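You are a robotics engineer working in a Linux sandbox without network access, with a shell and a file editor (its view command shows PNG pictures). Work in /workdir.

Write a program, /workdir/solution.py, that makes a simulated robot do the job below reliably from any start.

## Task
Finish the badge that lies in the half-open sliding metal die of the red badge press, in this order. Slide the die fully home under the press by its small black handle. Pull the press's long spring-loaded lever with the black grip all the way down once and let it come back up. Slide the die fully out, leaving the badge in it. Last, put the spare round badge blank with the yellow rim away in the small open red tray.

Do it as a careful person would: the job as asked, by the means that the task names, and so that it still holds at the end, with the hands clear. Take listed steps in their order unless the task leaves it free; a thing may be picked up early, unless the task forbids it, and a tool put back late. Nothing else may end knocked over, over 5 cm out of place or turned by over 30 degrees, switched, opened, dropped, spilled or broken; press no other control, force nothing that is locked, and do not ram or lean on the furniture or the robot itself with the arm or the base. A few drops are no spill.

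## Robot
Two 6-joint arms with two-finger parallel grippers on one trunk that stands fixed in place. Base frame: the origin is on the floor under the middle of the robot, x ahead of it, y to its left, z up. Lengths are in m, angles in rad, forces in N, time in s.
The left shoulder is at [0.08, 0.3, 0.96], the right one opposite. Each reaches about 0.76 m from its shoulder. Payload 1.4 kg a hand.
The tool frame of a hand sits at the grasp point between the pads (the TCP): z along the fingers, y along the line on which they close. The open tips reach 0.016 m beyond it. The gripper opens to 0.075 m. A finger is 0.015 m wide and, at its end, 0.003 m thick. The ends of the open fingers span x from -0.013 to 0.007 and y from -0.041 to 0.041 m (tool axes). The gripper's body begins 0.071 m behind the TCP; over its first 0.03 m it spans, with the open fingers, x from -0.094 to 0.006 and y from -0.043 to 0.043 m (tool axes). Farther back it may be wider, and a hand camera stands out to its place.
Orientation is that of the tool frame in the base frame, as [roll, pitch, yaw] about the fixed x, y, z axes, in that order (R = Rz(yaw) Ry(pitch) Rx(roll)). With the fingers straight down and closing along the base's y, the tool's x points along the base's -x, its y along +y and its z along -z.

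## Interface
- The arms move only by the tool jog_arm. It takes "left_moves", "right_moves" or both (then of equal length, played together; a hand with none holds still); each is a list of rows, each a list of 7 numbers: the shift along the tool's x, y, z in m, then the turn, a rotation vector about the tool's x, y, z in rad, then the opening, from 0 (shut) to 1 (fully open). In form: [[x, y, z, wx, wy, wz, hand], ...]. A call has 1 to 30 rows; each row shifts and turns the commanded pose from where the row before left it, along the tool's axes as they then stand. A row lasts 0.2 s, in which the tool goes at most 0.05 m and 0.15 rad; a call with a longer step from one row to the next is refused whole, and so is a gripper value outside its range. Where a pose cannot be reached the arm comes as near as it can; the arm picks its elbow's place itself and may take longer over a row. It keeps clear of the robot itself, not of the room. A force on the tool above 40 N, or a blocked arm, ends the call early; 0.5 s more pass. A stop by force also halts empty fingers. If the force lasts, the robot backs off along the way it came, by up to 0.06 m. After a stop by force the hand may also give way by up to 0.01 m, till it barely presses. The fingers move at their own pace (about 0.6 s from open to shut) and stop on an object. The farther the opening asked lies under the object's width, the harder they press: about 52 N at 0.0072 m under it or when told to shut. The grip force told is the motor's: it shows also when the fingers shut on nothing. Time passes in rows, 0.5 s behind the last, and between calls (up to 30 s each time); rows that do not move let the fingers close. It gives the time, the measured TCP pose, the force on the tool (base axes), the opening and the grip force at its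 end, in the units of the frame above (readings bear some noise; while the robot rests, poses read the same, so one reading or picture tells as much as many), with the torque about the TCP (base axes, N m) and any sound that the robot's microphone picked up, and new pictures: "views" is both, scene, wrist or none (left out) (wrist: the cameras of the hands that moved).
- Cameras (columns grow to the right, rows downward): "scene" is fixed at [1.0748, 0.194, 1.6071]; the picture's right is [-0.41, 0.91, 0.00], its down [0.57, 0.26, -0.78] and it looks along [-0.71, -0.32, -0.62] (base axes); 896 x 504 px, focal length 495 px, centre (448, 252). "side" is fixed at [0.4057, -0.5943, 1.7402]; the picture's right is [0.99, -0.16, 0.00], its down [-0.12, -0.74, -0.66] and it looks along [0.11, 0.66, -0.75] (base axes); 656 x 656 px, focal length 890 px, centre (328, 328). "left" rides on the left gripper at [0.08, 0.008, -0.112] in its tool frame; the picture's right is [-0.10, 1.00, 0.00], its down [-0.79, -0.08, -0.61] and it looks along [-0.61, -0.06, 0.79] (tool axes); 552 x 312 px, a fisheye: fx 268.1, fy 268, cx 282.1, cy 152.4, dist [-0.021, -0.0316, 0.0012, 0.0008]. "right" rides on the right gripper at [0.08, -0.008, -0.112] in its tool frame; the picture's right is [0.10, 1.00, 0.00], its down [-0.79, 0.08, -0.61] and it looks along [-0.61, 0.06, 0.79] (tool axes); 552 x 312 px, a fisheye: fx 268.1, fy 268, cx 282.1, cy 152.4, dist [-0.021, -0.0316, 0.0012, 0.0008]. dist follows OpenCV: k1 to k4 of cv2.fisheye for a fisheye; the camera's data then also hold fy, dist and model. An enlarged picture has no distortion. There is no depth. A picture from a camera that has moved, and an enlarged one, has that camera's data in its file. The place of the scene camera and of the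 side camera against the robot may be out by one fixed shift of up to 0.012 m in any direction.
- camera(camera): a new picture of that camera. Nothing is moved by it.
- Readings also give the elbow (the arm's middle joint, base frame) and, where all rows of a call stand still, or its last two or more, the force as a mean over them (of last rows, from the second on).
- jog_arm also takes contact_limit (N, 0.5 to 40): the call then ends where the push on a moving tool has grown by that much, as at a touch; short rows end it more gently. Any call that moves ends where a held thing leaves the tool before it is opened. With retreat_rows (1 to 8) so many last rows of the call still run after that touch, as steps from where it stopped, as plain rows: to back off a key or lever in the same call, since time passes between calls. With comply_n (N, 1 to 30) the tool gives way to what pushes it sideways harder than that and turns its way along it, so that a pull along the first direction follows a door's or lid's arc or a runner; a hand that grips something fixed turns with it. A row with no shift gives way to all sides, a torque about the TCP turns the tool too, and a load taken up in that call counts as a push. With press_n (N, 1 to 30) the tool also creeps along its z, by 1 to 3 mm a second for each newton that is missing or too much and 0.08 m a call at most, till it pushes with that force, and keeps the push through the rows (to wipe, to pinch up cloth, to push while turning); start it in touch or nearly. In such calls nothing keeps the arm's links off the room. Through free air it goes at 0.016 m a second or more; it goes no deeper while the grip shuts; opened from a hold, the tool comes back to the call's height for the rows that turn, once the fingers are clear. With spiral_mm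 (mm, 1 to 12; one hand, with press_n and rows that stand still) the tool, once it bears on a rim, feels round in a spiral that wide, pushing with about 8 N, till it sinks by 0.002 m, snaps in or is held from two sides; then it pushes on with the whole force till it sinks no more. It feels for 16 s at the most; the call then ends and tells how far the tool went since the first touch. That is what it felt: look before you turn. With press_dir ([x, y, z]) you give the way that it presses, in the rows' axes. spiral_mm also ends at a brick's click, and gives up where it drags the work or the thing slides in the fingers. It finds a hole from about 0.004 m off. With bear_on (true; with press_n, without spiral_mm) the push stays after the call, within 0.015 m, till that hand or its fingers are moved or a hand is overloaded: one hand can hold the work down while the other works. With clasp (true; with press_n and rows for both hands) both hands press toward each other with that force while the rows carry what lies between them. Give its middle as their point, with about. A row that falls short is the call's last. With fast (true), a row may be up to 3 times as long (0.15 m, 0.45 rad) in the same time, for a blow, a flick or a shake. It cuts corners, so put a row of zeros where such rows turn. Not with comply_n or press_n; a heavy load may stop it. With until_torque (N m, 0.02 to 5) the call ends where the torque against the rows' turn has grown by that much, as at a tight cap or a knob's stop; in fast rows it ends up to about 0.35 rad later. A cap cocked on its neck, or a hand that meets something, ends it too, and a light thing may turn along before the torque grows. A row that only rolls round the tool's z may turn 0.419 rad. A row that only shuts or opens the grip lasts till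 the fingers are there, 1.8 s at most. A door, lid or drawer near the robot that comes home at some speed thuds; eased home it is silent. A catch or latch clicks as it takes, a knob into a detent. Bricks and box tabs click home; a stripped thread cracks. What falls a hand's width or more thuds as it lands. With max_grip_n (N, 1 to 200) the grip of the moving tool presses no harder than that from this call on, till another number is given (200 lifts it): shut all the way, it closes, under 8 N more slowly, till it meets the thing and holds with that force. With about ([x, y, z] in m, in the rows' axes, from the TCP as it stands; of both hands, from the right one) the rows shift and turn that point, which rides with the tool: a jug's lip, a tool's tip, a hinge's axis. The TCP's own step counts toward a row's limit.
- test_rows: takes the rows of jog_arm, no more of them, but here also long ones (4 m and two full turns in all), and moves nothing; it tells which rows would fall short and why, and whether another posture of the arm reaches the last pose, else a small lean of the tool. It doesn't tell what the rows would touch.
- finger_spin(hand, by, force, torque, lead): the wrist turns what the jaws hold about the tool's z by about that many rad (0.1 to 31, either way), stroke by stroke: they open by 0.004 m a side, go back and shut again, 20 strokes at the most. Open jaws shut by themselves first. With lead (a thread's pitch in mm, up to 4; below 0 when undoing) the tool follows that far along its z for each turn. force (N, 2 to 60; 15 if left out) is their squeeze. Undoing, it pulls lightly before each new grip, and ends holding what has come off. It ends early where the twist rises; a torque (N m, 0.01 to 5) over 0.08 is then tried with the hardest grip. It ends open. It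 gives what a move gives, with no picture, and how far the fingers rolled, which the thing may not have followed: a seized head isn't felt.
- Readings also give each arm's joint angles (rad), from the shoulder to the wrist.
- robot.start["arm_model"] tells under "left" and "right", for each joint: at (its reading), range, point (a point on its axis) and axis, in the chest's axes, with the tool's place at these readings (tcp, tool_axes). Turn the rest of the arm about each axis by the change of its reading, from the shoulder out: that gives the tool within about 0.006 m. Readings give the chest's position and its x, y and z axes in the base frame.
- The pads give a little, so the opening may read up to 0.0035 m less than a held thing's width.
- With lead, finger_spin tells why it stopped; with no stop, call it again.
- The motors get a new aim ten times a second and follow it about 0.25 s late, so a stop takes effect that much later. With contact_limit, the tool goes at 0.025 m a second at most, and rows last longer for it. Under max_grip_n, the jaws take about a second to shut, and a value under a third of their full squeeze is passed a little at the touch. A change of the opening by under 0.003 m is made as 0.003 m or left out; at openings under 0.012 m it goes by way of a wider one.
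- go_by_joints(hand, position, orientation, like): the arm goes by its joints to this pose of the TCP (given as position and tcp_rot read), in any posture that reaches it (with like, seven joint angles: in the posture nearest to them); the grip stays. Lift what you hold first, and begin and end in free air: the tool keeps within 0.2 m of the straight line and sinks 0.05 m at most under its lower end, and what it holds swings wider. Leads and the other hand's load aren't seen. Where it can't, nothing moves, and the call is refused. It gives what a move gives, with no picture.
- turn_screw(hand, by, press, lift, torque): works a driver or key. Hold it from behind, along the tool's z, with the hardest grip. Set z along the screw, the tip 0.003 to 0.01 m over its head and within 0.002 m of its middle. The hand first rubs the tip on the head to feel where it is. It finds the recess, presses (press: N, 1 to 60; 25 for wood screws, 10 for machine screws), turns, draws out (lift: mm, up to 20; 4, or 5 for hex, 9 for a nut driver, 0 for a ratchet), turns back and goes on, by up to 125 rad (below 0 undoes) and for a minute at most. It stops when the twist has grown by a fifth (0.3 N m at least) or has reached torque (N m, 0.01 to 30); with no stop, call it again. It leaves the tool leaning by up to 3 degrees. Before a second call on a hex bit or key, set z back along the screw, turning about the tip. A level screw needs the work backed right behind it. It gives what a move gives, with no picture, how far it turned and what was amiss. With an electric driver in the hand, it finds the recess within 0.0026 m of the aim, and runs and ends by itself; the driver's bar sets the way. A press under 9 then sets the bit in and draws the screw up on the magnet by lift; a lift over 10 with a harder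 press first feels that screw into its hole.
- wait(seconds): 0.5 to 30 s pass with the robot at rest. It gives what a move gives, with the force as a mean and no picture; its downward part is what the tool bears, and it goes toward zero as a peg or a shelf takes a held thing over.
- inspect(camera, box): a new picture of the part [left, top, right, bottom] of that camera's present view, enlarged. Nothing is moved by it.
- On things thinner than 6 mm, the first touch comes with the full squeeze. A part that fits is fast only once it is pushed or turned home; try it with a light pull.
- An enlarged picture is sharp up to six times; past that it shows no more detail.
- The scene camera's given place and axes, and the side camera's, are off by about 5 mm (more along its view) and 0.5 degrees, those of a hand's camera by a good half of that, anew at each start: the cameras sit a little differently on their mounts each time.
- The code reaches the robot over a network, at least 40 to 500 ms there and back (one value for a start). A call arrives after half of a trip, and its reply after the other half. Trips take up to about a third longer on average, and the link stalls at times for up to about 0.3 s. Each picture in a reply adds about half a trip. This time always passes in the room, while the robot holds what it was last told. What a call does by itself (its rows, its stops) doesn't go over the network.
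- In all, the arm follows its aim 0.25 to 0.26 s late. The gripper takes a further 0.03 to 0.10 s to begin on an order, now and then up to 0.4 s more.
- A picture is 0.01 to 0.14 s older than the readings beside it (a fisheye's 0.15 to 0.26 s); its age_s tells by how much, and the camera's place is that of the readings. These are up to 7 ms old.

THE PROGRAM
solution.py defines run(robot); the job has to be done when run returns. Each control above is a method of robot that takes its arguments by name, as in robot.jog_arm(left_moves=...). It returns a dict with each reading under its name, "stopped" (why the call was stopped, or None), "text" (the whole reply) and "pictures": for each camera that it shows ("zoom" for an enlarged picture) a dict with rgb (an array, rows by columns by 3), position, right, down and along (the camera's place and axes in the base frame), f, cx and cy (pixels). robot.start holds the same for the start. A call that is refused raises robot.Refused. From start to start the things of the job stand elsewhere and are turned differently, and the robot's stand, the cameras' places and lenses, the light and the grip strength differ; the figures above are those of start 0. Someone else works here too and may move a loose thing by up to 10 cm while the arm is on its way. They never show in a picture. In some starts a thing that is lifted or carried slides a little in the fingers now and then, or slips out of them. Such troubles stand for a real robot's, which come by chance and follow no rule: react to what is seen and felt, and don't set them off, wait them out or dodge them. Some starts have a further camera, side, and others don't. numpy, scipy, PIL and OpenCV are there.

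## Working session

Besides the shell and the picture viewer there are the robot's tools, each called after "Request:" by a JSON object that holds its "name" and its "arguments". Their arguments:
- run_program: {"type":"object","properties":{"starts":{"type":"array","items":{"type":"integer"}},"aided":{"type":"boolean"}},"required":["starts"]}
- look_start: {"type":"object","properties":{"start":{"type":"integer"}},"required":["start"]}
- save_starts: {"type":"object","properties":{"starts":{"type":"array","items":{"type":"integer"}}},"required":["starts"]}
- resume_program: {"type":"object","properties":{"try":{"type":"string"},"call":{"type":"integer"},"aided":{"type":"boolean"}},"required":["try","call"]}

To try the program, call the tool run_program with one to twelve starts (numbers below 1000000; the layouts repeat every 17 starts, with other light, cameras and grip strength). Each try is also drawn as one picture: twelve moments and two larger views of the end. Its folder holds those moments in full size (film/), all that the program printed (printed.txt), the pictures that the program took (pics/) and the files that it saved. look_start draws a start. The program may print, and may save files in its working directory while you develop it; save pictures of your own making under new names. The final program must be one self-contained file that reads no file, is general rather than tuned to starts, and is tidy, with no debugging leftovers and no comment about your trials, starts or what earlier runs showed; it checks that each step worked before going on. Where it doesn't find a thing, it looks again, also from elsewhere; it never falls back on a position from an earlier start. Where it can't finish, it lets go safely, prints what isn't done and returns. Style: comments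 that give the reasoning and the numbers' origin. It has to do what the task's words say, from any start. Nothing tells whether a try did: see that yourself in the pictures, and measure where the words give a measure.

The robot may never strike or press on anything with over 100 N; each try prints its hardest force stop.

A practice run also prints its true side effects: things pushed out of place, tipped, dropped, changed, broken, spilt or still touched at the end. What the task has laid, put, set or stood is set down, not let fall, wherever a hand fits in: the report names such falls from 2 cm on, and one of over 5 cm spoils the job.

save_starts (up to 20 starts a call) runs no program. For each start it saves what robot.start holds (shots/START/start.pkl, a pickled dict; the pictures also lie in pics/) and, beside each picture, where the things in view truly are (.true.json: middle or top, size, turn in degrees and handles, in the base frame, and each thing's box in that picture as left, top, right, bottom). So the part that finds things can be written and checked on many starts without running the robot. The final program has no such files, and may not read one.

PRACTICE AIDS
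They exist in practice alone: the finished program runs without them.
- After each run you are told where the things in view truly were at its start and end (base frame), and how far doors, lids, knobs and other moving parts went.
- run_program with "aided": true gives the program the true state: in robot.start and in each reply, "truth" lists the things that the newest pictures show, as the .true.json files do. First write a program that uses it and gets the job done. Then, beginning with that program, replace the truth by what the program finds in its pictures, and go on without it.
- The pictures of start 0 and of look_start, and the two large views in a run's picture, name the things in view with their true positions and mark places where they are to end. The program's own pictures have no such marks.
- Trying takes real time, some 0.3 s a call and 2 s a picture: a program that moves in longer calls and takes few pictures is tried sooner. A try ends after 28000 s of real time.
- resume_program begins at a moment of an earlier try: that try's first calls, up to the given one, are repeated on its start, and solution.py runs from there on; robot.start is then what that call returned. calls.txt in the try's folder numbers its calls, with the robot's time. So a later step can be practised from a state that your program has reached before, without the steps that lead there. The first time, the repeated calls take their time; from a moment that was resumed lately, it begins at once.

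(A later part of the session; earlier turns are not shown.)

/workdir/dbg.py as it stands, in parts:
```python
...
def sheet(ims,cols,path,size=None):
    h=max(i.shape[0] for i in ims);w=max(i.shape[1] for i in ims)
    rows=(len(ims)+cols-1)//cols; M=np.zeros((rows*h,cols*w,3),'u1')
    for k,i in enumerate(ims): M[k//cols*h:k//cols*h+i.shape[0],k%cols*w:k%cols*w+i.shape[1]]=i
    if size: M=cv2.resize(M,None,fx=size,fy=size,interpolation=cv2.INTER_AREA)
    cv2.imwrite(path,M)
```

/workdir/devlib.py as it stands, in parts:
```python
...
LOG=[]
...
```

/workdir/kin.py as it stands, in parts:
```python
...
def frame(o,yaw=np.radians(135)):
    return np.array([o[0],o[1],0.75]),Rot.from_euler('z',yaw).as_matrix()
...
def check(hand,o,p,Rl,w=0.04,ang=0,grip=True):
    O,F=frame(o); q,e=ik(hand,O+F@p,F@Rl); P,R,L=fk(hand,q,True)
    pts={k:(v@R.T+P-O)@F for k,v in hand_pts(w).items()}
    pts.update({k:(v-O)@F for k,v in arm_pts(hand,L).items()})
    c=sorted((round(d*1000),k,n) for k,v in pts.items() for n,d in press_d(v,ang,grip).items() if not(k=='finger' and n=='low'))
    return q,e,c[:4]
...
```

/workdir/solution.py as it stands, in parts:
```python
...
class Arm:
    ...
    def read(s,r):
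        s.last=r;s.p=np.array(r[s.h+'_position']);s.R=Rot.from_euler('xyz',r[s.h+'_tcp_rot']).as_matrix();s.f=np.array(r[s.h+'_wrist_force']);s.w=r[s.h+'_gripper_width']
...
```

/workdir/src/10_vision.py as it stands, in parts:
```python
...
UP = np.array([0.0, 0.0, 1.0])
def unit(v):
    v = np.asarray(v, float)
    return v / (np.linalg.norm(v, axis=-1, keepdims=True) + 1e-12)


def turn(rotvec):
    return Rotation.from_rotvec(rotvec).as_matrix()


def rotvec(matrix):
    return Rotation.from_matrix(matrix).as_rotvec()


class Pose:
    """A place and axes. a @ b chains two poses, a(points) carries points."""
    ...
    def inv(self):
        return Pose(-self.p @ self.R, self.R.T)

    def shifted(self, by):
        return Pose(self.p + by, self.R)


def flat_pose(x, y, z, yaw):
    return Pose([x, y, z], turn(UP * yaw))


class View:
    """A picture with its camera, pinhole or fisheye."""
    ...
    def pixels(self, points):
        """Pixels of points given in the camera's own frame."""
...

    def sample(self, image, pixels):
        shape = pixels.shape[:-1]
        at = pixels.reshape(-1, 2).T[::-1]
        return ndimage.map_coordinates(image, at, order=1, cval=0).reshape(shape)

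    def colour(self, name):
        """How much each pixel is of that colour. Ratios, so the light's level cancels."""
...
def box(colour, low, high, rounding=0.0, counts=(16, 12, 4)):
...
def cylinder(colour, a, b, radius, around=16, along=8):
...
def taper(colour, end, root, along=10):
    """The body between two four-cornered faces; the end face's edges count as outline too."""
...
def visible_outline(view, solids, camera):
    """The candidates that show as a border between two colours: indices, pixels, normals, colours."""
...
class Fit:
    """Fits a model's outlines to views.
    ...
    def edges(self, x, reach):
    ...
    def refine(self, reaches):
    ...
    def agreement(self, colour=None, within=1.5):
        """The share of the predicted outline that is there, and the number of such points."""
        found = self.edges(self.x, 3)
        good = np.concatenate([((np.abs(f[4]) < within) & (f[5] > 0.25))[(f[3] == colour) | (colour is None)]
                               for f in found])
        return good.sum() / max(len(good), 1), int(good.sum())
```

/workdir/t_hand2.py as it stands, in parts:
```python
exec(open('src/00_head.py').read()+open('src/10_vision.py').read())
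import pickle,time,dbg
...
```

View /workdir/pics/fingers2.png

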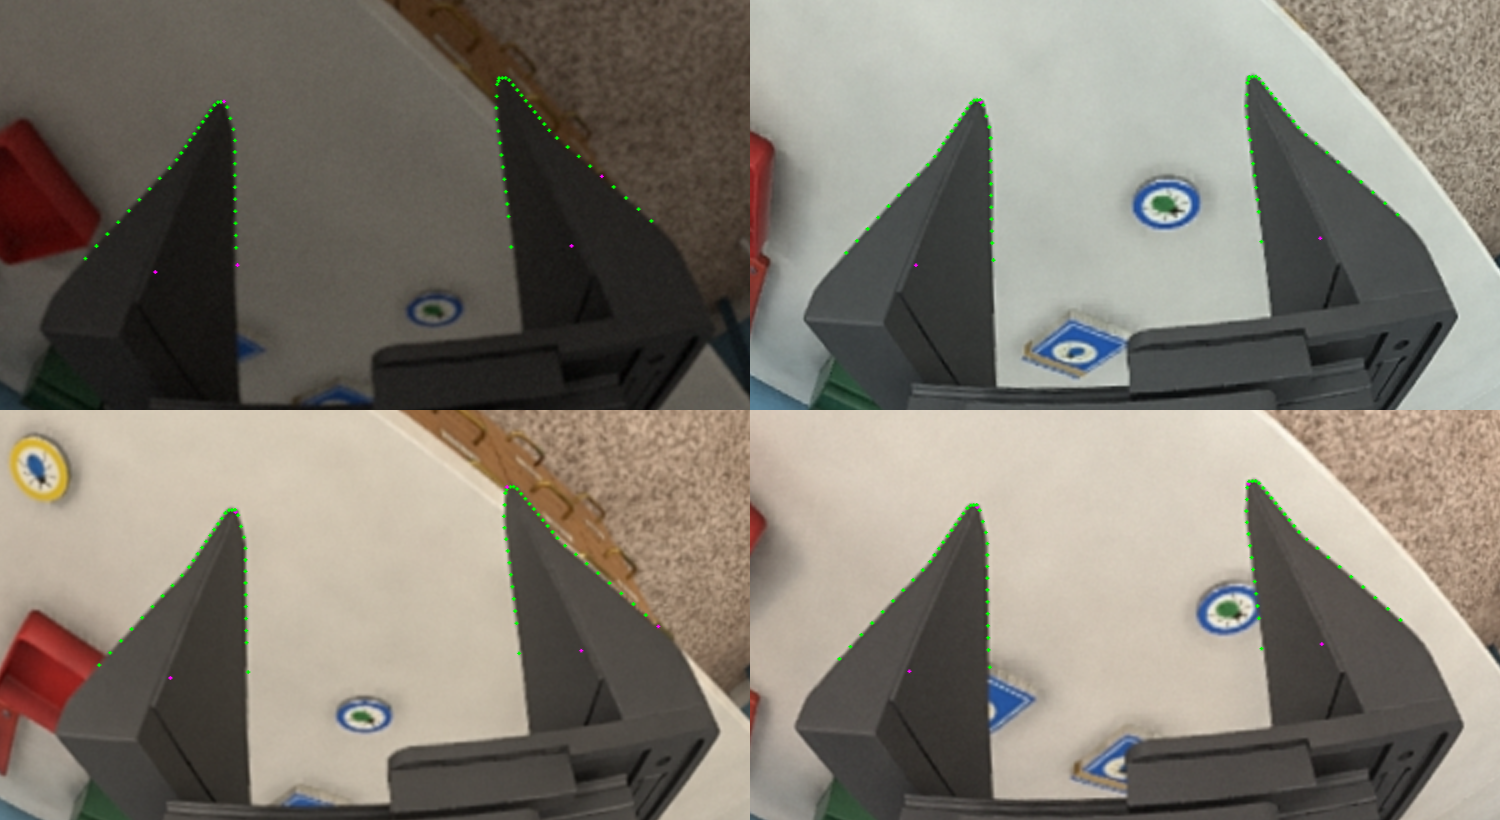

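```bash
cd /workdir; cat > src/20_models.py <<'E'
# ---------------------------------------------------------------- the things' shapes
# All sizes are in metres, triangulated from enlarged pictures.
# Press frame: origin on the table under the ram, x the way the die slides out, z up.

DIE_TRAVEL = 0.085                          # from home (badge under the ram) to fully out
KNOB_X, KNOB_TOP, KNOB_RADIUS = 0.064, 0.047, 0.0077    # the die's handle, with the die home
PIVOT = np.array([-0.020, 0.0, 0.160])      # of the lever, which turns about y
LEVER_UP = np.array([0.0905, 0.0, 0.170])   # from the pivot to the grip's middle, at rest
LEVER_TRAVEL = np.radians(60)
GRIP_RADIUS, GRIP_HALF = 0.0117, 0.040
BADGE_RADIUS, BADGE_FACE, BADGE_HEIGHT = 0.0217, 0.0157, 0.006   # the rim lies between the two radii
TRAY_HALF, TRAY_HEIGHT, TRAY_FLOOR = np.array([0.060, 0.050]), 0.030, 0.004


def lever_grip(swing):
    return PIVOT + turn([0, swing, 0]) @ LEVER_UP


def badge_solids(colour, x, top):
    return [cylinder(colour, [x, 0, top - 0.0005], [x, 0, top], BADGE_RADIUS, 32, 0),
            cylinder("plain", [x, 0, top - 0.0004], [x, 0, top + 0.0001], BADGE_FACE, 24, 0)]


def press_solids(slide, swing):
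    grip, across = lever_grip(swing), np.array([0, GRIP_HALF, 0])
    solids = [box("red", [-0.080, -0.065, 0], [0.140, 0.065, 0.014], 0.004, (24, 16, 1)),       # plate
              box("red", [-0.070, -0.024, 0.01], [-0.040, 0.024, 0.164], 0.004, (3, 4, 16)),    # column
              box("red", [-0.0675, 0.025, 0.114], [0.0175, 0.033, 0.164], 0.002, (10, 1, 6)),   # cheeks
              box("red", [-0.0675, -0.033, 0.114], [0.0175, -0.025, 0.164], 0.002, (10, 1, 6)),
              cylinder(None, [0, 0, 0.053 - 0.021 * swing], [0, 0, 0.072], 0.024, 12, 0),       # ram
              cylinder(None, [0, 0, 0.06], [0, 0, 0.134], 0.010, 8, 0),
              cylinder(None, PIVOT, grip, 0.011, 8, 0),
              cylinder("black", grip - across, grip + across, GRIP_RADIUS, 12, 12),
              box(None, [slide - 0.036, -0.036, 0.014], [slide + 0.036, 0.036, 0.033], 0, (1, 1, 1)),
              box(None, [slide, -0.007, 0.014], [slide + 0.060, 0.007, 0.029], 0, (1, 1, 1)),
              cylinder("black", [slide + KNOB_X, 0, 0.017], [slide + KNOB_X, 0, KNOB_TOP], KNOB_RADIUS)]
    screws = [cylinder("plain", [x, y, 0.014], [x, y, 0.0165], 0.0045, 8, 0)
              for x in (-0.065, 0.125) for y in (-0.052, 0.052)]
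    return solids + screws + badge_solids("green", slide, 0.037)


def tray_solids():
    return [box("red", [*-TRAY_HALF, 0], [*TRAY_HALF, TRAY_HEIGHT], 0.002, (14, 12, 3))]


def hand_solids(width):
    """The wedge-shaped fingers in the tool frame, and the slide behind them."""
    solids = []
    for side in (-1, 1):
        faces = [np.array([[0.006, side * (width / 2 + inner), z], [0.006, side * (width / 2 + outer), z],
                           [x, side * (width / 2 + outer), z], [x, side * (width / 2 + inner), z]])
                 for z, inner, outer, x in ((0.0165, 0.0008, 0.0036, -0.006), (-0.0107, 0.001, 0.0086, -0.028),
                                            (-0.048, 0.003, 0.0243, -0.084))]
        solids += [taper("black", *faces[:2]), taper("black", *faces[1:])]
        y = sorted([side * width / 2, side * (width / 2 + 0.028)])
        solids.append(box(None, [-0.094, y[0], -0.075], [0.007, y[1], -0.047], 0, (2, 2, 2)))
    return solids + [box(None, [-0.094, -0.045, -0.12], [0.007, 0.045, -0.063], 0, (4, 4, 4))]
E
cat >> src/10_vision.py <<'E'


def best_shift(view, solids, camera, reach):
    """The turn of the camera (model's axes) that lays the whole outline best on the picture."""
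    _, uv, n, colours = visible_outline(view, solids, camera)
    if len(uv) < 10:
        return np.zeros(3)
    step = reach / 16
    shifts = np.stack(np.meshgrid(*[np.arange(-16, 17) * step] * 2), -1).reshape(-1, 1, 2)
    score = -0.1 * len(uv) * (shifts[:, 0] ** 2).sum(1) / reach ** 2
    for name in set(colours):
        blurred = cv2.GaussianBlur(view.colour(name) * view.usable, (0, 0), step / 2)
        at, across = uv[colours == name] + shifts, step * n[colours == name]
        score += (view.sample(blurred, at - across) - view.sample(blurred, at + across)).sum(1)
    middle = uv.mean(0)
    return camera.R @ np.cross(view.ray(middle + shifts[np.argmax(score), 0]), view.ray(middle))
E
python3 - <<'E'
s=open('src/10_vision.py').read()
s=s.replace('''    def sample(self, image''','''    def ray(self, pixel):
        """The direction of a pixel in the camera's own frame."""
        xy = (np.asarray(pixel, float) - self.centre) / self.f
        if self.dist is None:
            return unit([*xy, 1])
        a = bent = np.linalg.norm(xy)
        for _ in range(8):
            a = bent / np.polyval([*self.dist[::-1], 1], min(a, 1.1) ** 2)
        return np.r_[unit(xy) * np.sin(a), np.cos(a)]

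    def sample(self, image''')
open('src/10_vision.py','w').write(s)
E
cat > src/30_hand.py <<'E'
# ---------------------------------------------------------------- a hand

FULL_OPENING = 0.075


def attitude(heading, tilt, lean=0.0):
    """Tool axes: fingers down and tilted forward along heading, leant sideways by lean."""
    return turn(UP * heading) @ turn([-lean, 0, 0]) @ turn([0, -tilt, 0]) @ np.diag([-1.0, 1.0, -1.0])


def nudged(pose, x, about):
    """pose shifted by x[:3] and turned by x[3:6] about a point."""
    R = turn(x[3:6])
    return Pose(about + x[:3] + R @ (pose.p - about), R @ pose.R)


class Hand:
    """One arm. `read` is what the motors tell, `aim` what they were told, `pose` the best
    guess of the truth: the reading with the error that the hand's camera last showed."""

    def __init__(self, robot, side):
        self.robot, self.side = robot, side
        self.take(robot.start)
        self.aim, self.opening = self.read, self.width
        self.offset, self.twist = np.zeros(3), np.eye(3)
        self.mount = self.read.inv() @ View(robot.start["pictures"][side]).pose

    def take(self, reply):
        def get(name):
            return reply[f"{self.side}_{name}"]
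        self.reply, self.stopped = reply, reply["stopped"]
        self.read = Pose(get("position"), Rotation.from_euler("xyz", get("tcp_rot")).as_matrix())
        self.force = np.array(reply.get(f"{self.side}_mean force", get("wrist_force")))
        self.width, self.joints = get("gripper_width"), np.array(get("joint angles"))

    @property
    def pose(self):
        return Pose(self.read.p + self.offset, self.twist @ self.read.R)

    def as_read(self, pose):
        return Pose(pose.p - self.offset, self.twist.T @ pose.R)

    def drive(self, aims, step=0.025, rest=1, **options):
        """Lead the motors' aim through these poses in rows of at most `step`, then stand for `rest` rows."""
        path = [self.aim]
        for goal in aims:
            start = path[-1]
            shift, w = goal.p - start.p, rotvec(start.R.T @ goal.R)
            count = max(1, int(np.ceil(max(np.linalg.norm(shift) / step, np.linalg.norm(w) / 0.1))))
            path += [Pose(start.p + shift * s, start.R @ turn(w * s)) for s in np.arange(1, count + 1) / count]
        path += [path[-1]] * rest
        grip = float(np.clip(self.opening / FULL_OPENING, 0, 1))
        moves = [a.inv() @ b for a, b in zip(path, path[1:])]
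        rows = [[*m.p.tolist(), *rotvec(m.R).tolist(), grip] for m in moves]
        for first in range(0, len(rows), 30):
            self.take(self.robot.jog_arm(**{f"{self.side}_moves": rows[first:first + 30]}, **options))
            if self.stopped:
                self.aim = self.read
                return False
        self.aim = path[-1]
        return True

    def go(self, *poses, **options):
        return self.drive([self.as_read(p) for p in poses], **options)

    def settle(self, goal, within=0.002, tries=4):
        """Friction leaves the tool up to a centimetre off its aim, so lead the aim past the goal."""
        for _ in range(tries):
            miss, w = goal.p - self.pose.p, rotvec(goal.R @ self.pose.R.T)
            if np.linalg.norm(miss) < within and np.linalg.norm(w) < 0.025:
                break
            self.drive([Pose(self.aim.p + miss, turn(w) @ self.aim.R)], step=0.008)

    def set_opening(self, width, **options):
        self.opening = width
        self.drive([], rest=4, **options)

    def view(self, box=None):
        """A picture of the hand's camera (or a part, enlarged), with the hand itself masked out."""
        if box is None:
            view = View(self.robot.camera(camera=self.side)["pictures"][self.side])
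        else:
            view = View(self.robot.inspect(camera=self.side, box=box)["pictures"]["zoom"])
        view.pose = self.pose @ self.mount
        for solid in hand_solids(self.width):
            corners = view.pixels(self.mount.inv()(solid.points))
            cv2.fillConvexPoly(view.usable, cv2.convexHull(np.clip(corners, -5e3, 5e3).astype(np.int32)), 0)
        view.usable = cv2.erode(view.usable, np.ones((int(view.f[0] / 40),) * 2))
        return view

    def calibrate(self):
        """The camera sits up to 4 mm off its given place; the fingers' outline shows where."""
        view, solids, mount = self.view(), hand_solids(self.width), self.mount
        view.usable[:] = 1
        fit = Fit([view], lambda x: (solids, [nudged(mount, x, mount.p)]), [0.002] * 3 + [0.004] * 3)
        fit.refine([9, 6, 4, 3])
        print('mount', fit.x, fit.agreement())
        if fit.agreement()[0] > 0.6:
            self.mount = nudged(mount, fit.x, mount.p)
        return fit.agreement()[0] > 0.6

    def fit(self, view, frame, shape, sigma=(), doubt=(0.012, 0.06)):
        """Fit shape(*further unknowns), standing at frame, by moving the hand about its TCP."""
        camera, tcp = frame.inv() @ view.pose, frame.inv()(self.pose.p)
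        scale = view.f[0] / 268
        w = best_shift(view, shape(*np.zeros(len(sigma))), camera, scale * (400 * doubt[1] + 2000 * doubt[0]))
        start = [*np.cross(w, tcp - camera.p), *w, *np.zeros(len(sigma))]
        fit = Fit([view], lambda x: (shape(*x[6:]), [nudged(camera, x, tcp)]),
                  [doubt[0]] * 3 + [doubt[1]] * 3 + list(sigma), start)
        return fit.refine([int(r * scale) for r in (16, 12, 8, 5)] + [4, 3])

    def adopt(self, fit, frame):
        self.offset = self.offset + frame.R @ fit.x[:3]
        self.twist = turn(frame.R @ fit.x[3:6]) @ self.twist
E
cat > dev.py <<'E'

# ---- development helpers
import pickle
np.set_printoptions(precision=4,suppress=True,linewidth=170)
def draw(fit,k=0,scale=1,x=None):
    v=fit.views[k]; im=np.clip(v.rgb[...,::-1]*(0.6+0.4*(v.usable>0))[...,None],0,255).astype('u1').copy()
    im=cv2.resize(im,None,fx=scale,fy=scale,interpolation=cv2.INTER_CUBIC)
    idx,uv,n,col,off,clear=fit.edges(fit.x if x is None else x,3)[k]
    for p,o,c in zip(uv,off,clear):
        ok=abs(o)<1.5 and c>0.25
        cv2.circle(im,tuple(((p+0.5)*scale*16-8).astype(int)),14,(0,255,0) if ok else (255,0,255),-1,cv2.LINE_AA,4)
    return im
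N=[0]
def save(fit,tag):
    N[0]+=1; cv2.imwrite(f'fit_{N[0]:02d}_{tag}.png',draw(fit))
def true_press(robot):
    T=robot.start['truth']
    lv=[t for t in T if t['name']=='badge press lever'][0]
    u=np.array([-1,1,0])/2**.5
    O=np.array(lv['pivot'])+0.02*u
    return flat_pose(O[0],O[1],0.75,np.radians(135))
def now(reply):
    return {t['name'].split()[-1]:t['now'] for t in reply.get('truth') or [] if t['name'] in('badge die','badge press lever')}
def show(h,F,tag=''):
    print(f'{tag:10s} t',h.reply['t'],'tcp',np.round(F.inv()(h.pose.p)*1000,1),'lag',np.round((h.read.p-h.aim.p)@F.R*1000,1),np.round(np.degrees(rotvec(h.read.R@h.aim.R.T))@F.R,1),'F',np.round(h.force@F.R,1),'w',h.width,now(h.reply),h.stopped or '')
E
cat > exp.py <<'E'
def run(robot):
    F=true_press(robot);h=Hand(robot,'right')
    rad=np.radians
    R=attitude(rad(180+60),rad(40),rad(20))
    st=dict(slide=0.05,swing=0.0)
    def loc(tag,doubt=(0.012,0.06)):
        fit=h.fit(h.view(),F,lambda d,a:press_solids(st['slide']+d,st['swing']+a),(0.01,0.05),doubt)
        h.adopt(fit,F);save(fit,tag);st['slide']+=fit.x[6]
        print('  loc',tag,'slide',round(st['slide'],4),'swing',round(np.degrees(st['swing']+fit.x[7]),1),'off',np.round(h.offset@F.R*1000,1),np.round(np.degrees(rotvec(h.twist))@F.R,1),'agree',np.round(fit.agreement(),2),'sd',fit.spread[[0,1,2,6]])
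    h.go(F@Pose([0.22,0.2,0.15],R),F@Pose([0.18,0.06,0.11],R));show(h,F,'view')
    h.calibrate();loc('view')
    h.opening=0.045
    goal=lambda back:F@Pose(np.array([KNOB_X+st['slide'],0,0.043])-back*R[:,2],R)
    h.go(goal(0.04));show(h,F,'pre');h.settle(goal(0.04));show(h,F,'pre');loc('pre')
    h.settle(goal(0.035));show(h,F,'pre2')
    h.drive([h.aim.shifted(goal(0).p-h.pose.p)],step=0.008);show(h,F,'in');h.settle(goal(0));show(h,F,'in');loc('in')
    h.set_opening(0);show(h,F,'grip');loc('grip')
    for i in range(9):
        h.drive([h.aim.shifted(-0.01*F.R[:,0])],step=0.005,rest=2);show(h,F,'push')
        st['slide']=max(0,F.inv()(h.pose.p)[0]-KNOB_X)
        if i%2==0: loc('push')
        if h.stopped: print(h.reply['text']);break
    for i in range(16):
        h.drive([h.aim.shifted(0.01*F.R[:,0])],step=0.005,rest=2);show(h,F,'pull')
        st['slide']=max(0,F.inv()(h.pose.p)[0]-KNOB_X)
        if i%3==0: loc('pull')
        if h.stopped: print(h.reply['text']);break
    h.drive([],rest=3);show(h,F,'rest')
E
cat > mk.sh <<'E'
#!/bin/sh
# mk.sh exp  -> library + dev helpers + experiment
cd /workdir; for f in src/*.py; do cat $f; printf '\n\n'; done > solution.py; [ -n "$1" ] && cat dev.py $1 >> solution.py; python3 -m py_compile solution.py
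E
chmod +x mk.sh; ./mk.sh exp.py
cat > sh.py <<'E'
import sys,glob,cv2,dbg
out,cols,size=sys.argv[1],int(sys.argv[2]),float(sys.argv[3])
dbg.sheet([cv2.imread(f) for f in sys.argv[4:]],cols,out,size if size!=1 else None)
E
```

```text
(no output)
```

Request:
{"name": "run_program", "arguments": {"starts": [0], "aided": true}}

```text
start 0: the program ran to its end; ended at 59 s after 51 calls; force stops 0; side effects: badge press die is still touched; badge press lever was not taken as far as it goes; picture: runs/004_start0/film.png
truly, at the start (base frame, m): badge die middle [0.657, -0.176, 0.773], slid to 0.05 (shut 0.0, open 0.085); badge press lever middle [0.66, -0.179, 1.045], turned to -0.0 degrees (shut 0.0, open 60.0); badge blank middle [0.354, 0.036, 0.753], turned -168.0 degrees; badge tin middle [0.542, 0.03, 0.765], turned 110.0 degrees; badge blank middle [0.655, 0.344, 0.753], turned -45.0 degrees; badge blank middle [0.661, -0.18, 0.784], turned -45.0 degrees; press ram middle [0.697, -0.216, 0.828], slid to 0.0 (shut -0.001, open 0.022); half deck middle [0.718, 0.153, 0.756], turned -139.0 degrees; half deck middle [0.824, 0.259, 0.756], turned -131.0 degrees
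truly, at the end (base frame, m): badge die middle [0.632, -0.151, 0.773], slid to 0.085 (shut 0.0, open 0.085); badge press lever middle [0.66, -0.179, 1.045], turned to -0.0 degrees (shut 0.0, open 60.0); badge blank middle [0.354, 0.036, 0.753], turned -168.0 degrees; badge tin middle [0.542, 0.03, 0.765], turned 110.0 degrees; badge blank middle [0.636, -0.156, 0.784], turned -45.0 degrees; press ram middle [0.697, -0.216, 0.828], slid to 0.0 (shut -0.001, open 0.022); half deck middle [0.718, 0.153, 0.756], turned -139.0 degrees; badge blank middle [0.655, 0.344, 0.753], turned -45.0 degrees; card shuffler run button middle [0.882, 0.009, 0.853], slid to -0.0 (shut 0.0, open 0.003); shuffler drawer middle [0.897, -0.006, 0.764], slid to 0.0 (shut 0.0, open 0.105); card shuffler middle [0.909, -0.018, 0.806], turned -135.0 degrees; card shuffler battery cover middle [0.924, -0.033, 0.866], turned to -0.0 degrees (shut 0.0, open 110.0); night drawer middle [0.589, 0.147, 0.489], slid to 0.0 (shut 0.0, open 0.27); half deck middle [0.824, 0.259, 0.756], turned -131.0 degrees
truly, parts that move: badge die slides from 0 (shut) to 85 (open) mm: 50 at the start, -0 to 85 on the way, 85 at the end; badge press lever turns from 0 (shut) to 60 (open) degrees: -0 at the start, -0 to -0 on the way, -0 at the end; press ram slides from -1 (shut) to 22 (open) mm: 0 at the start, 0 to 0 on the way, 0 at the end; card shuffler run button slides from 0 (shut) to 3 (open) mm: -0 at the start, -0 to -0 on the way, -0 at the end; shuffler drawer slides from 0 (shut) to 105 (open) mm: 0 at the start, 0 to 0 on the way, 0 at the end; card shuffler battery cover turns from 0 (shut) to 110 (open) degrees: -0 at the start, -0 to -0 on the way, -0 at the end; night drawer slides from 0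 (shut) to 270 (open) mm: 0 at the start, 0 to 0 on the way, 0 at the end
.2 -3.1  0.2] F [-4.3 -5.5  2.2] w 0.018 {'die': -0.0, 'lever': -0.0} 
  loc pull slide -0.0003 swing 0.0 off [1.8 3.6 6.3] [-1.7  0.3  0.8] agree [  0.58 145.  ] sd [0.0004 0.0007 0.0005 0.0008]
pull       t 39.2 tcp [64.3 -4.4 41.9] lag [-6.3 -5.4  4.5] [-2.9 -2.  -0.4] F [-6.3 -6.8  1. ] w 0.018 {'die': 0.0016, 'lever': -0.0} 
pull       t 40.8 tcp [74.2 -4.4 42. ] lag [-6.3 -5.3  4.6] [-2.9 -1.8 -0.5] F [-5.3 -5.1  1. ] w 0.018 {'die': 0.0115, 'lever': -0.0} 
pull       t 42.4 tcp [83.6 -4.3 41.7] lag [-6.9 -5.3  4.3] [-2.9 -1.7 -0.7] F [-3.8 -2.7  1.6] w 0.018 {'die': 0.0211, 'lever': -0.0} 
  loc pull slide 0.0211 swing 0.0 off [2.1 4.3 6.8] [-1.6 -0.   0.9] agree [  0.73 190.  ] sd [0.0004 0.0006 0.0005 0.0005]
pull       t 44.2 tcp [95.3 -3.5 42.2] lag [-5.6 -5.1  4.3] [-2.8 -1.7 -0.8] F [-5.2 -5.3  0.6] w 0.018 {'die': 0.0325, 'lever': -0.0} 
pull       t 45.8 tcp [104.1  -3.4  42.3] lag [-6.8 -5.1  4.4] [-2.8 -1.6 -0.8] F [-4.4 -4.4  1.6] w 0.018 {'die': 0.0414, 'lever': -0.0} 
pull       t 47.4 tcp [112.   -3.4  42.3] lag [-8.9 -5.1  4.4] [-2.8 -1.4 -1.2] F [-4.9 -4.6  1.4] w 0.018 {'die': 0.0493, 'lever': -0.0} 
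  loc pull slide 0.0491 swing 0.0 off [2.1 3.8 6.6] [-1.5  0.   0.7] agree [  0.76 197.  ] sd [0.0005 0.0007 0.0004 0.0006]
pull       t 49.2 tcp [121.6  -3.9  42.1] lag [-9.3 -5.1  4.4] [-2.7 -1.4 -1.3] F [-4.4 -3.4  1.3] w 0.018 {'die': 0.0589, 'lever': -0.0} 
pull       t 50.8 tcp [130.7  -3.7  42.3] lag [-10.2  -4.9   4.6] [-2.6 -1.4 -1.3] F [-4.2 -3.1  1.8] w 0.018 {'die': 0.0682, 'lever': -0.0} 
pull       t 52.4 tcp [141.8  -3.8  42.2] lag [-9.1 -5.   4.5] [-2.5 -1.3 -1.5] F [-3.9 -3.2  1.6] w 0.018 {'die': 0.0794, 'lever': -0.0} 
  loc pull slide 0.0792 swing 0.0 off [2.8 4.  6.6] [-1.5  0.   0.6] agree [  0.75 203.  ] sd [0.0006 0.0008 0.0004 0.0007]
pull       t 54.3 tcp [148.4  -3.7  42.3] lag [-13.2  -5.    4.6] [-2.7 -1.1 -1.6] F [-6.3 -5.4  1.1] w 0.018 {'die': 0.085, 'lever': -0.0} 
pull       t 55.8 tcp [148.9  -3.9  42.5] lag [-22.7  -5.2   4.8] [-3.4 -0.  -2.4] F [-8.2 -5.8  0.1] w 0.018 {'die': 0.085, 'lever': -0.0} 
pull       t 57.5 tcp [149.1  -4.2  42.8] lag [-32.5  -5.5   5.1] [-4.3  0.9 -3.7] F [-9.7 -4.7  0.2] w 0.0177 {'die': 0.085, 'lever': -0.0} 
  loc pull slide 0.0851 swing 0.0 off [1.1 4.  5.9] [-1.4  0.2  0.3] agree [  0.74 199.  ] sd [0.0007 0.0008 0.0004 0.0007]
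rest       t 58.9 tcp [147.4  -4.2  42.1] lag [-32.5  -5.5   5.1] [-4.3  0.9 -3.7] F [-9.9 -5.2 -0.4] w 0.0177 {'die': 0.085, 'lever': -0.0}
```

```bash
cd /workdir; cut -c1-200 runs/004_start0/printed.txt | head -32; python3 sh.py pics/s004.png 3 1 runs/004_start0/fit_0[1-4]* runs/004_start0/fit_08* runs/004_start0/fit_15*
```

```text
view       t 4.0 tcp [180.6  60.7 111.4] lag [0.6 0.7 1.4] [-0.5 -0.1 -0. ] F [1.1 5.  0.2] w 0.075 {'die': 0.05, 'lever': -0.0} 
mount [ 0.0025 -0.0022 -0.0019  0.0006  0.0009  0.0009] (np.float64(0.8625), 69)
  loc view slide 0.0501 swing 0.0 off [4.  2.8 8.4] [-1.3 -0.1  0.6] agree [  0.84 242.  ] sd [0.0008 0.0019 0.0016 0.0008]
pre        t 6.0 tcp [137.2  14.9  75.2] lag [ 1.2 -2.1  3.4] [-0.5  0.2 -0.2] F [1.8 5.9 1.1] w 0.045 {'die': 0.05, 'lever': -0.0} 
pre        t 7.9 tcp [136.   16.1  72.7] lag [ 0.8 -4.4  7.6] [-0.9  0.6 -0.2] F [1.4 2.4 1.6] w 0.045 {'die': 0.05, 'lever': -0.0} 
  loc pre slide 0.0499 swing 0.0 off [5.2 2.2 7.7] [-1.3 -0.3  1.1] agree [  0.86 254.  ] sd [0.0006 0.0011 0.0007 0.0006]
pre2       t 10.2 tcp [133.2  15.3  66.6] lag [ 1.8 -0.9  0.9] [-0.1 -0.1  0.1] F [ 1.3  4.7 -0.4] w 0.045 {'die': 0.05, 'lever': -0.0} 
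in         t 11.9 tcp [112.    1.4  46.2] lag [-0.1  0.5  4.1] [-0.2  0.3 -0.2] F [2.4 5.8 0.7] w 0.045 {'die': 0.05, 'lever': -0.0} 
in         t 12.9 tcp [112.3   0.5  42.9] lag [-1.7  1.   4.1] [ 0.1  0.2 -0.4] F [0.6 1.1 0.9] w 0.045 {'die': 0.05, 'lever': -0.0} 
  loc in slide 0.0503 swing 0.0 off [5.  2.3 6.2] [-1.5  0.2  0.9] agree [  0.76 176.  ] sd [0.0005 0.0006 0.0005 0.0005]
grip       t 14.8 tcp [113.4  -2.6  41.5] lag [-0.4 -2.3  4.2] [-1.2 -0.6 -0.7] F [1.7 4.  2.1] w 0.0192 {'die': 0.049, 'lever': -0.0} 
  loc grip slide 0.049 swing 0.0 off [5.1 2.7 6.9] [-1.4  0.   0.9] agree [  0.72 188.  ] sd [0.0005 0.0007 0.0005 0.0005]
push       t 16.7 tcp [108.3  -1.9  42.5] lag [ 4.4 -2.   4.5] [-1.5 -1.4 -1.1] F [4.2 8.5 2.4] w 0.019 {'die': 0.0447, 'lever': -0.0} 
  loc push slide 0.0445 swing 0.0 off [5.9 2.5 6.7] [-1.5  0.1  1. ] agree [  0.8 210. ] sd [0.0005 0.0006 0.0005 0.0005]
push       t 18.6 tcp [100.9  -1.9  42.3] lag [ 6.2 -1.7  4.5] [-1.6 -1.9 -1.4] F [5.3 9.  2.5] w 0.0187 {'die': 0.0364, 'lever': -0.0} 
push       t 20.1 tcp [90.8 -2.  42.3] lag [ 6.2 -1.9  4.5] [-1.7 -2.  -1.5] F [ 5.7 10.   2.8] w 0.0187 {'die': 0.0263, 'lever': -0.0} 
  loc push slide 0.026 swing 0.0 off [5.4 2.4 6.8] [-1.6  0.1  1.1] agree [  0.74 198.  ] sd [0.0004 0.0006 0.0005 0.0005]
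push       t 22.0 tcp [80.3 -2.1 42.5] lag [ 6.1 -1.9  4.6] [-1.8 -2.1 -1.5] F [5.1 9.3 2.2] w 0.0187 {'die': 0.0161, 'lever': -0.0} 
push       t 23.6 tcp [70.5 -2.2 42.3] lag [ 6.3 -1.9  4.4] [-1.8 -2.1 -1.5] F [5.6 9.1 2.1] w 0.0187 {'die': 0.0064, 'lever': -0.0} 
  loc push slide 0.0061 swing 0.0 off [5.1 2.2 6.7] [-1.7  0.1  1.1] agree [  0.77 195.  ] sd [0.0002 0.0006 0.0005 0.0006]
push       t 25.4 tcp [63.6 -2.5 42.4] lag [ 9.7 -2.   4.6] [-1.6 -2.5 -1.5] F [ 7.9 11.2  2.6] w 0.0187 {'die': -0.0, 'lever': -0.0} 
push       t 27.0 tcp [62.6 -2.5 42.4] lag [18.7 -2.   4.6] [-0.9 -3.8 -1. ] F [10.  12.2  4. ] w 0.0185 {'die': -0.0, 'lever': -0.0} 
  loc push slide -0.0001 swing 0.0 off [5.9 1.6 6.1] [-1.9  0.3  1.1] agree [  0.81 204.  ] sd [0.0003 0.0006 0.0005 0.0007]
push       t 28.9 tcp [62.8 -3.2 41.7] lag [28.1 -2.1  4.5] [-0.2 -5.  -0.4] F [11.6 13.1  5.4] w 0.0182 {'die': -0.0, 'lever': -0.0} 
push       t 30.4 tcp [62.2 -3.4 41.4] lag [37.5 -2.3  4.2] [ 0.7 -6.7  0.5] F [13.7 13.9  6.8] w 0.0177 {'die': -0.0, 'lever': -0.0} 
  loc push slide -0.0008 swing 0.0 off [6.4 1.5 6.7] [-1.6  0.   1.3] agree [  0.77 196.  ] sd [0.0003 0.0006 0.0004 0.0007]
pull       t 32.3 tcp [63.4 -3.4 42.1] lag [28.2 -2.3  4.3] [ 0.3 -6.2  0.7] F [ 2.2 -3.5  6.4] w 0.0177 {'die': -0.0, 'lever': -0.0} 
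  loc pull slide -0.0004 swing 0.0 off [5.9 1.3 6.5] [-1.7  0.1  1.2] agree [  0.77 197.  ] sd [0.0004 0.0006 0.0005 0.0007]
pull       t 34.2 tcp [63.5 -4.2 41.9] lag [18.9 -2.9  4.3] [-0.7 -5.5  0.8] F [ 0.2 -2.2  5.8] w 0.0177 {'die': -0.0, 'lever': -0.0} 
pull       t 35.8 tcp [66.2 -5.8 42. ] lag [11.5 -4.5  4.4] [-1.6 -4.2  0.8] F [-2.4 -4.7  3.9] w 0.0177 {'die': -0.0, 'lever': -0.0} 
pull       t 37.3 tcp [66.5 -6.3 42. ] lag [ 1.8 -5.   4.4] [-2.2 -3.1  0.2] F [-4.3 -5.5  2.2] w 0.018 {'die': -0.0, 'lever': -0.0} 
  loc pull slide -0.0003 swing 0.0 off [1.8 3.6 6.3] [-1.7  0.3  0.8] agree [  0.58 145.  ] sd [0.0004 0.0007 0.0005 0.0008]
```

View /workdir/pics/s004.png

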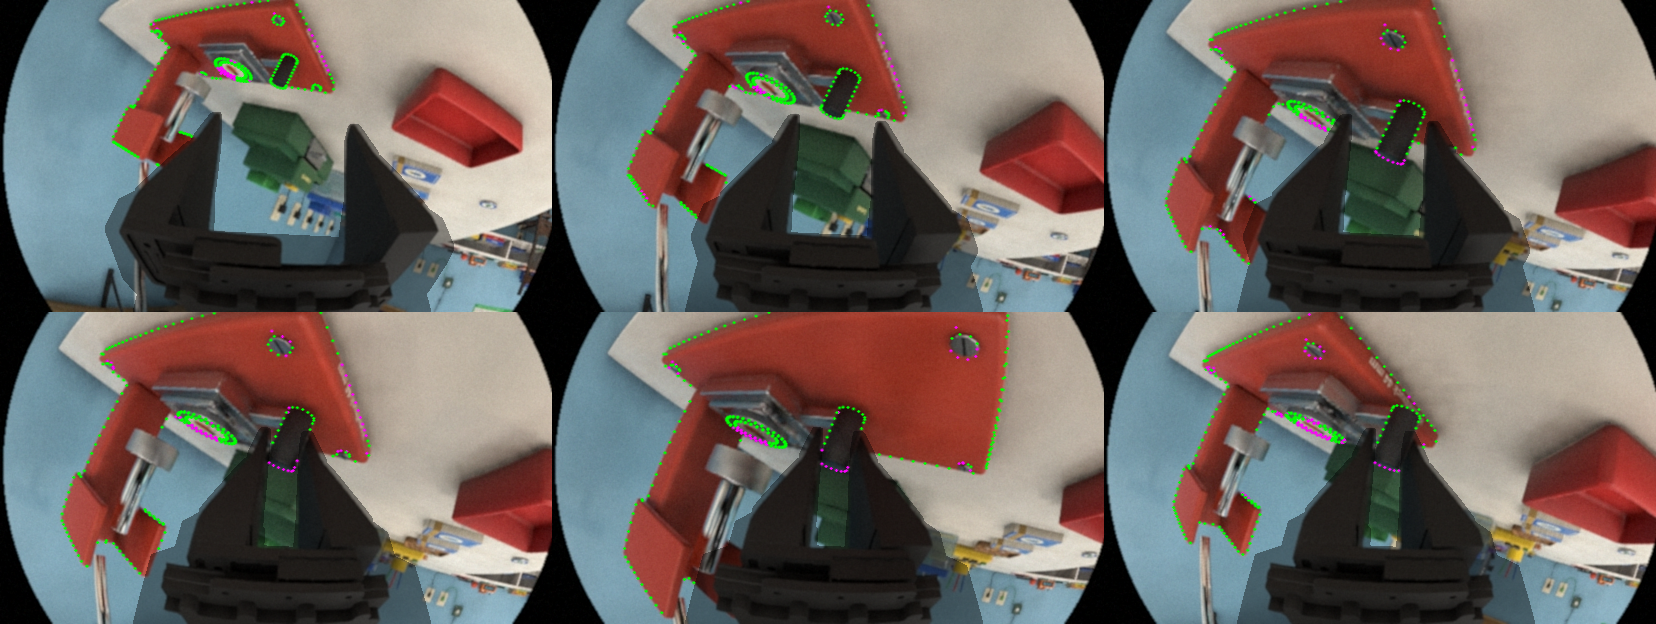

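```bash
cd /workdir; cat > k2.py <<'E'
from kin import *
def lever_R(el,head,sx):
    r=np.array([-np.cos(np.radians(el)),0,-np.sin(np.radians(el))])
    z=r*np.cos(np.radians(head))+np.array([0,-1,0])*np.sin(np.radians(head))
    x=sx*(np.array([0,1,0])*np.cos(np.radians(head))+r*np.sin(np.radians(head)))
    return np.c_[x,np.cross(z,x),z]
for o in ((0.697,-0.216),(0.697,-0.145),(0.626,-0.145)):
  for hand,head,sx in (('right',0,1),('right',0,-1),('right',30,1),('right',30,-1),('right',50,1),('right',50,-1),('left',0,1)):
    out=[]
    for ang,el in ((0,35),(0,20),(30,25),(60,25)):
        a=np.radians(62-ang);g=np.array([-0.02+0.1926*np.cos(a),0.02,0.16+0.1926*np.sin(a)])
        q,e,c=check(hand,o,g,lever_R(el,head,sx),0.024,ang,False)
        out.append(f'{np.round(q[[1,3,4,5,6]],1)} {e*1000:.0f}')
    print(o,hand,head,sx,*out,sep=' | ')
E
python3 k2.py
```

```text
(0.697, -0.216) | right | 0 | 1 | [ 1.1  0.2  1.1  2.5 -0.8] 40 | [ 1.1  0.2  0.9  2.7 -0.9] 15 | [ 1.2  0.2  1.3  2.7 -0.5] 8 | [ 1.2  0.6  1.1  2.7 -0.3] 0
(0.697, -0.216) | right | 0 | -1 | [0.5 1.2 0.6 2.4 2.1] 55 | [0.5 1.4 0.3 2.6 2.1] 23 | [ 0.5  1.7 -0.   2.7  2.1] 51 | [ 0.6  1.9 -0.4  2.7  2.1] 58
(0.697, -0.216) | right | 30 | 1 | [ 0.6  1.   0.5  2.1 -0.9] 0 | [ 0.5  1.4  0.   2.2 -1.2] 0 | [ 0.5  1.6 -0.   2.3 -1. ] 0 | [ 0.7  1.8 -0.3  2.3 -0.9] 0
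(0.697, -0.216) | right | 30 | -1 | [0.4 1.5 0.2 1.9 2.1] 11 | [ 0.3  1.7 -0.1  2.1  1.9] 0 | [ 0.3  2.  -0.3  2.2  2.1] 2 | [ 0.5  2.1 -0.6  2.2  2.1] 7
(0.697, -0.216) | right | 50 | 1 | [ 0.4  1.5  0.1  1.7 -1. ] 0 | [ 0.4  1.7 -0.3  1.8 -1.3] 0 | [ 0.4  1.9 -0.4  1.9 -1.1] 0 | [ 0.6  2.1 -0.8  2.  -1.1] 0
(0.697, -0.216) | right | 50 | -1 | [ 0.3  1.7 -0.1  1.5  2. ] 0 | [ 0.3  1.8 -0.4  1.6  1.8] 0 | [ 0.3  2.1 -0.6  1.7  2. ] 0 | [ 0.6  2.3 -1.   1.8  2. ] 0
(0.697, -0.216) | left | 0 | 1 | [1.2 0.2 0.6 1.5 1.5] 56 | [1.2 0.2 0.4 1.4 1.5] 25 | [0.8 1.1 0.1 1.4 1.5] 0 | [ 0.8  1.5 -0.3  1.4  1.5] 0
(0.697, -0.145) | right | 0 | 1 | [ 1.1  0.2  1.1  2.5 -0.7] 63 | [ 1.2  0.2  0.8  2.7 -0.9] 38 | [ 1.2  0.2  1.1  2.7 -0.5] 36 | [ 1.4  0.2  1.2  2.7 -0.3] 27
(0.697, -0.145) | right | 0 | -1 | [0.6 1.1 0.6 2.5 2.1] 72 | [0.6 1.2 0.3 2.7 2.1] 37 | [ 0.6  1.6 -0.   2.8  2.1] 65 | [ 0.8  1.7 -0.4  2.8  2.1] 71
(0.697, -0.145) | right | 30 | 1 | [ 0.8  0.7  0.7  2.2 -0.8] 0 | [ 0.7  1.1  0.2  2.3 -1.1] 0 | [ 0.7  1.3  0.2  2.4 -0.9] 0 | [ 0.8  1.5 -0.1  2.4 -0.9] 0
(0.697, -0.145) | right | 30 | -1 | [0.4 1.4 0.2 2.  2.1] 26 | [ 0.4  1.6 -0.1  2.2  2. ] 0 | [ 0.4  1.8 -0.2  2.3  2.1] 14 | [ 0.6  2.  -0.6  2.3  2.1] 20
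(0.697, -0.145) | right | 50 | 1 | [ 0.5  1.3  0.1  1.8 -1. ] 0 | [ 0.5  1.5 -0.2  1.9 -1.2] 0 | [ 0.5  1.7 -0.3  2.  -1.1] 0 | [ 0.7  1.9 -0.6  2.1 -1.1] 0
(0.697, -0.145) | right | 50 | -1 | [ 0.4  1.6 -0.1  1.7  2.1] 8 | [ 0.4  1.7 -0.3  1.8  1.9] 0 | [ 0.4  2.  -0.5  1.9  2. ] 0 | [ 0.6  2.1 -0.9  1.9  2. ] 0
(0.697, -0.145) | left | 0 | 1 | [1.1 0.2 0.7 1.4 1.5] 32 | [1.1 0.4 0.4 1.3 1.5] 0 | [0.7 1.3 0.  1.3 1.4] 0 | [ 0.7  1.7 -0.4  1.3  1.4] 0
(0.626, -0.145) | right | 0 | 1 | [ 1.   0.2  1.4  2.5 -0.5] 37 | [ 1.1  0.2  1.3  2.8 -0.5] 18 | [ 1.2  0.2  1.5  2.7 -0.2] 19 | [1.3 0.3 1.5 2.7 0.1] 10
(0.626, -0.145) | right | 0 | -1 | [0.3 1.5 0.4 2.5 2.1] 81 | [0.4 1.6 0.1 2.8 2.1] 45 | [ 0.4  1.9 -0.2  2.9  2.1] 76 | [ 0.7  2.  -0.6  2.9  2.1] 82
(0.626, -0.145) | right | 30 | 1 | [ 0.5  1.2  0.5  2.2 -0.8] 0 | [ 0.4  1.5  0.1  2.4 -1. ] 0 | [ 0.5  1.6  0.1  2.5 -0.8] 0 | [ 0.6  1.7 -0.1  2.5 -0.7] 0
(0.626, -0.145) | right | 30 | -1 | [0.2 1.8 0.1 2.1 2.1] 32 | [ 0.2  1.9 -0.1  2.3  2. ] 0 | [ 0.2  2.1 -0.3  2.4  2.1] 23 | [ 0.5  2.3 -0.8  2.4  2.1] 29
(0.626, -0.145) | right | 50 | 1 | [ 0.3  1.7  0.1  1.9 -0.9] 0 | [ 0.3  1.8 -0.3  2.  -1.2] 0 | [ 0.3  2.  -0.4  2.1 -1. ] 0 | [ 0.5  2.1 -0.7  2.2 -1. ] 0
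(0.626, -0.145) | right | 50 | -1 | [ 0.2  1.9 -0.2  1.7  2.1] 12 | [ 0.2  2.1 -0.4  1.8  1.9] 0 | [ 0.2  2.3 -0.6  2.   2. ] 0 | [ 0.5  2.4 -1.   2.   2.1] 0
(0.626, -0.145) | left | 0 | 1 | [0.9 0.5 0.8 1.4 1.4] 0 | [0.6 1.2 0.1 1.4 1.5] 0 | [ 0.4  1.7 -0.1  1.3  1.5] 0 | [ 0.5  2.  -0.5  1.3  1.5] 0
```

```bash
cd /workdir; cat > exp.py <<'E'
def lever_pose(swing,back=0.0,head=np.radians(90)):
    r=-unit(lever_grip(swing)-PIVOT);Y=np.array([0,1.,0])
    z=r*np.cos(head)-Y*np.sin(head);x=Y*np.cos(head)+r*np.sin(head)
    return Pose(lever_grip(swing)+0.010*x-back*z,np.c_[x,np.cross(z,x),z])
def run(robot):
    F=true_press(robot);h=Hand(robot,'right')
    rad=np.radians
    R=attitude(rad(180+60),rad(40),rad(20))
    st=dict(slide=0.05,swing=0.0);LOG=[]
    def loc(tag,doubt=(0.012,0.06)):
        fit=h.fit(h.view(),F,lambda d,a:press_solids(st['slide']+d,st['swing']+a),(0.01,0.05),doubt)
        save(fit,tag)
        if fit.agreement()[1]>60: h.adopt(fit,F);st['slide']+=fit.x[6]
        print('  loc',tag,'slide',round(st['slide'],4),'swing',round(np.degrees(st['swing']+fit.x[7]),1),'off',np.round(h.offset@F.R*1000,1),np.round(np.degrees(rotvec(h.twist))@F.R,1),'agree',np.round(fit.agreement(),2),'sd',fit.spread[[0,1,2,6]])
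    h.go(F@Pose([0.22,0.2,0.15],R),F@Pose([0.18,0.06,0.11],R));show(h,F,'view')
    h.calibrate();loc('view')
    h.go(F@Pose([0.16,0.14,0.2],attitude(rad(180+60),rad(40),0)));show(h,F,'v2');loc('v2')
    h.go(F@lever_pose(0,0.12));show(h,F,'pre');loc('pre0')
    h.go(F@lever_pose(0,0.075));h.settle(F@lever_pose(0,0.075),0.004);show(h,F,'pre');loc('pre')
    h.drive([h.aim.shifted((F@lever_pose(0)).p-h.pose.p)],step=0.012);show(h,F,'in');h.settle(F@lever_pose(0),0.004);show(h,F,'in');loc('in')
    h.set_opening(0);show(h,F,'grip');loc('grip')
    def rec(tag,a):
        show(h,F,tag+str(a));g=F.inv()(h.pose([-0.01,0,0]))-PIVOT
        print('      angle',round(62-np.degrees(np.arctan2(g[2],g[0])),1),'r',round(np.hypot(g[0],g[2]),4),'T',np.array(h.reply['right_ft_torque'])@F.R,h.joints)
        LOG.append(dict(aim=(h.aim.p,h.aim.R),read=(h.read.p,h.read.R),q=h.joints,f=h.force,t=h.reply['right_ft_torque']));pickle.dump(LOG,open('log.pkl','wb'))
    for a in range(6,91,6):
        P=F@lever_pose(rad(min(a,60)));P=P.shifted([0,0,-0.19*rad(max(0,a-60))])
        h.drive([h.as_read(P)],step=0.008,rest=2);rec('down',a)
        if h.stopped: print(h.reply['text']);break
    robot.camera(camera='scene');robot.camera(camera='side');h.view()
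    for a in range(72,-1,-12):
        P=F@lever_pose(rad(min(a,60)));P=P.shifted([0,0,-0.19*rad(max(0,a-60))])
        h.drive([h.as_read(P)],step=0.008,rest=2);rec('up',a)
    h.set_opening(0.075);rec('open',0)
    h.go(F@lever_pose(0,0.1));rec('off',0)
E
./mk.sh exp.py
```

```text
(no output)
```

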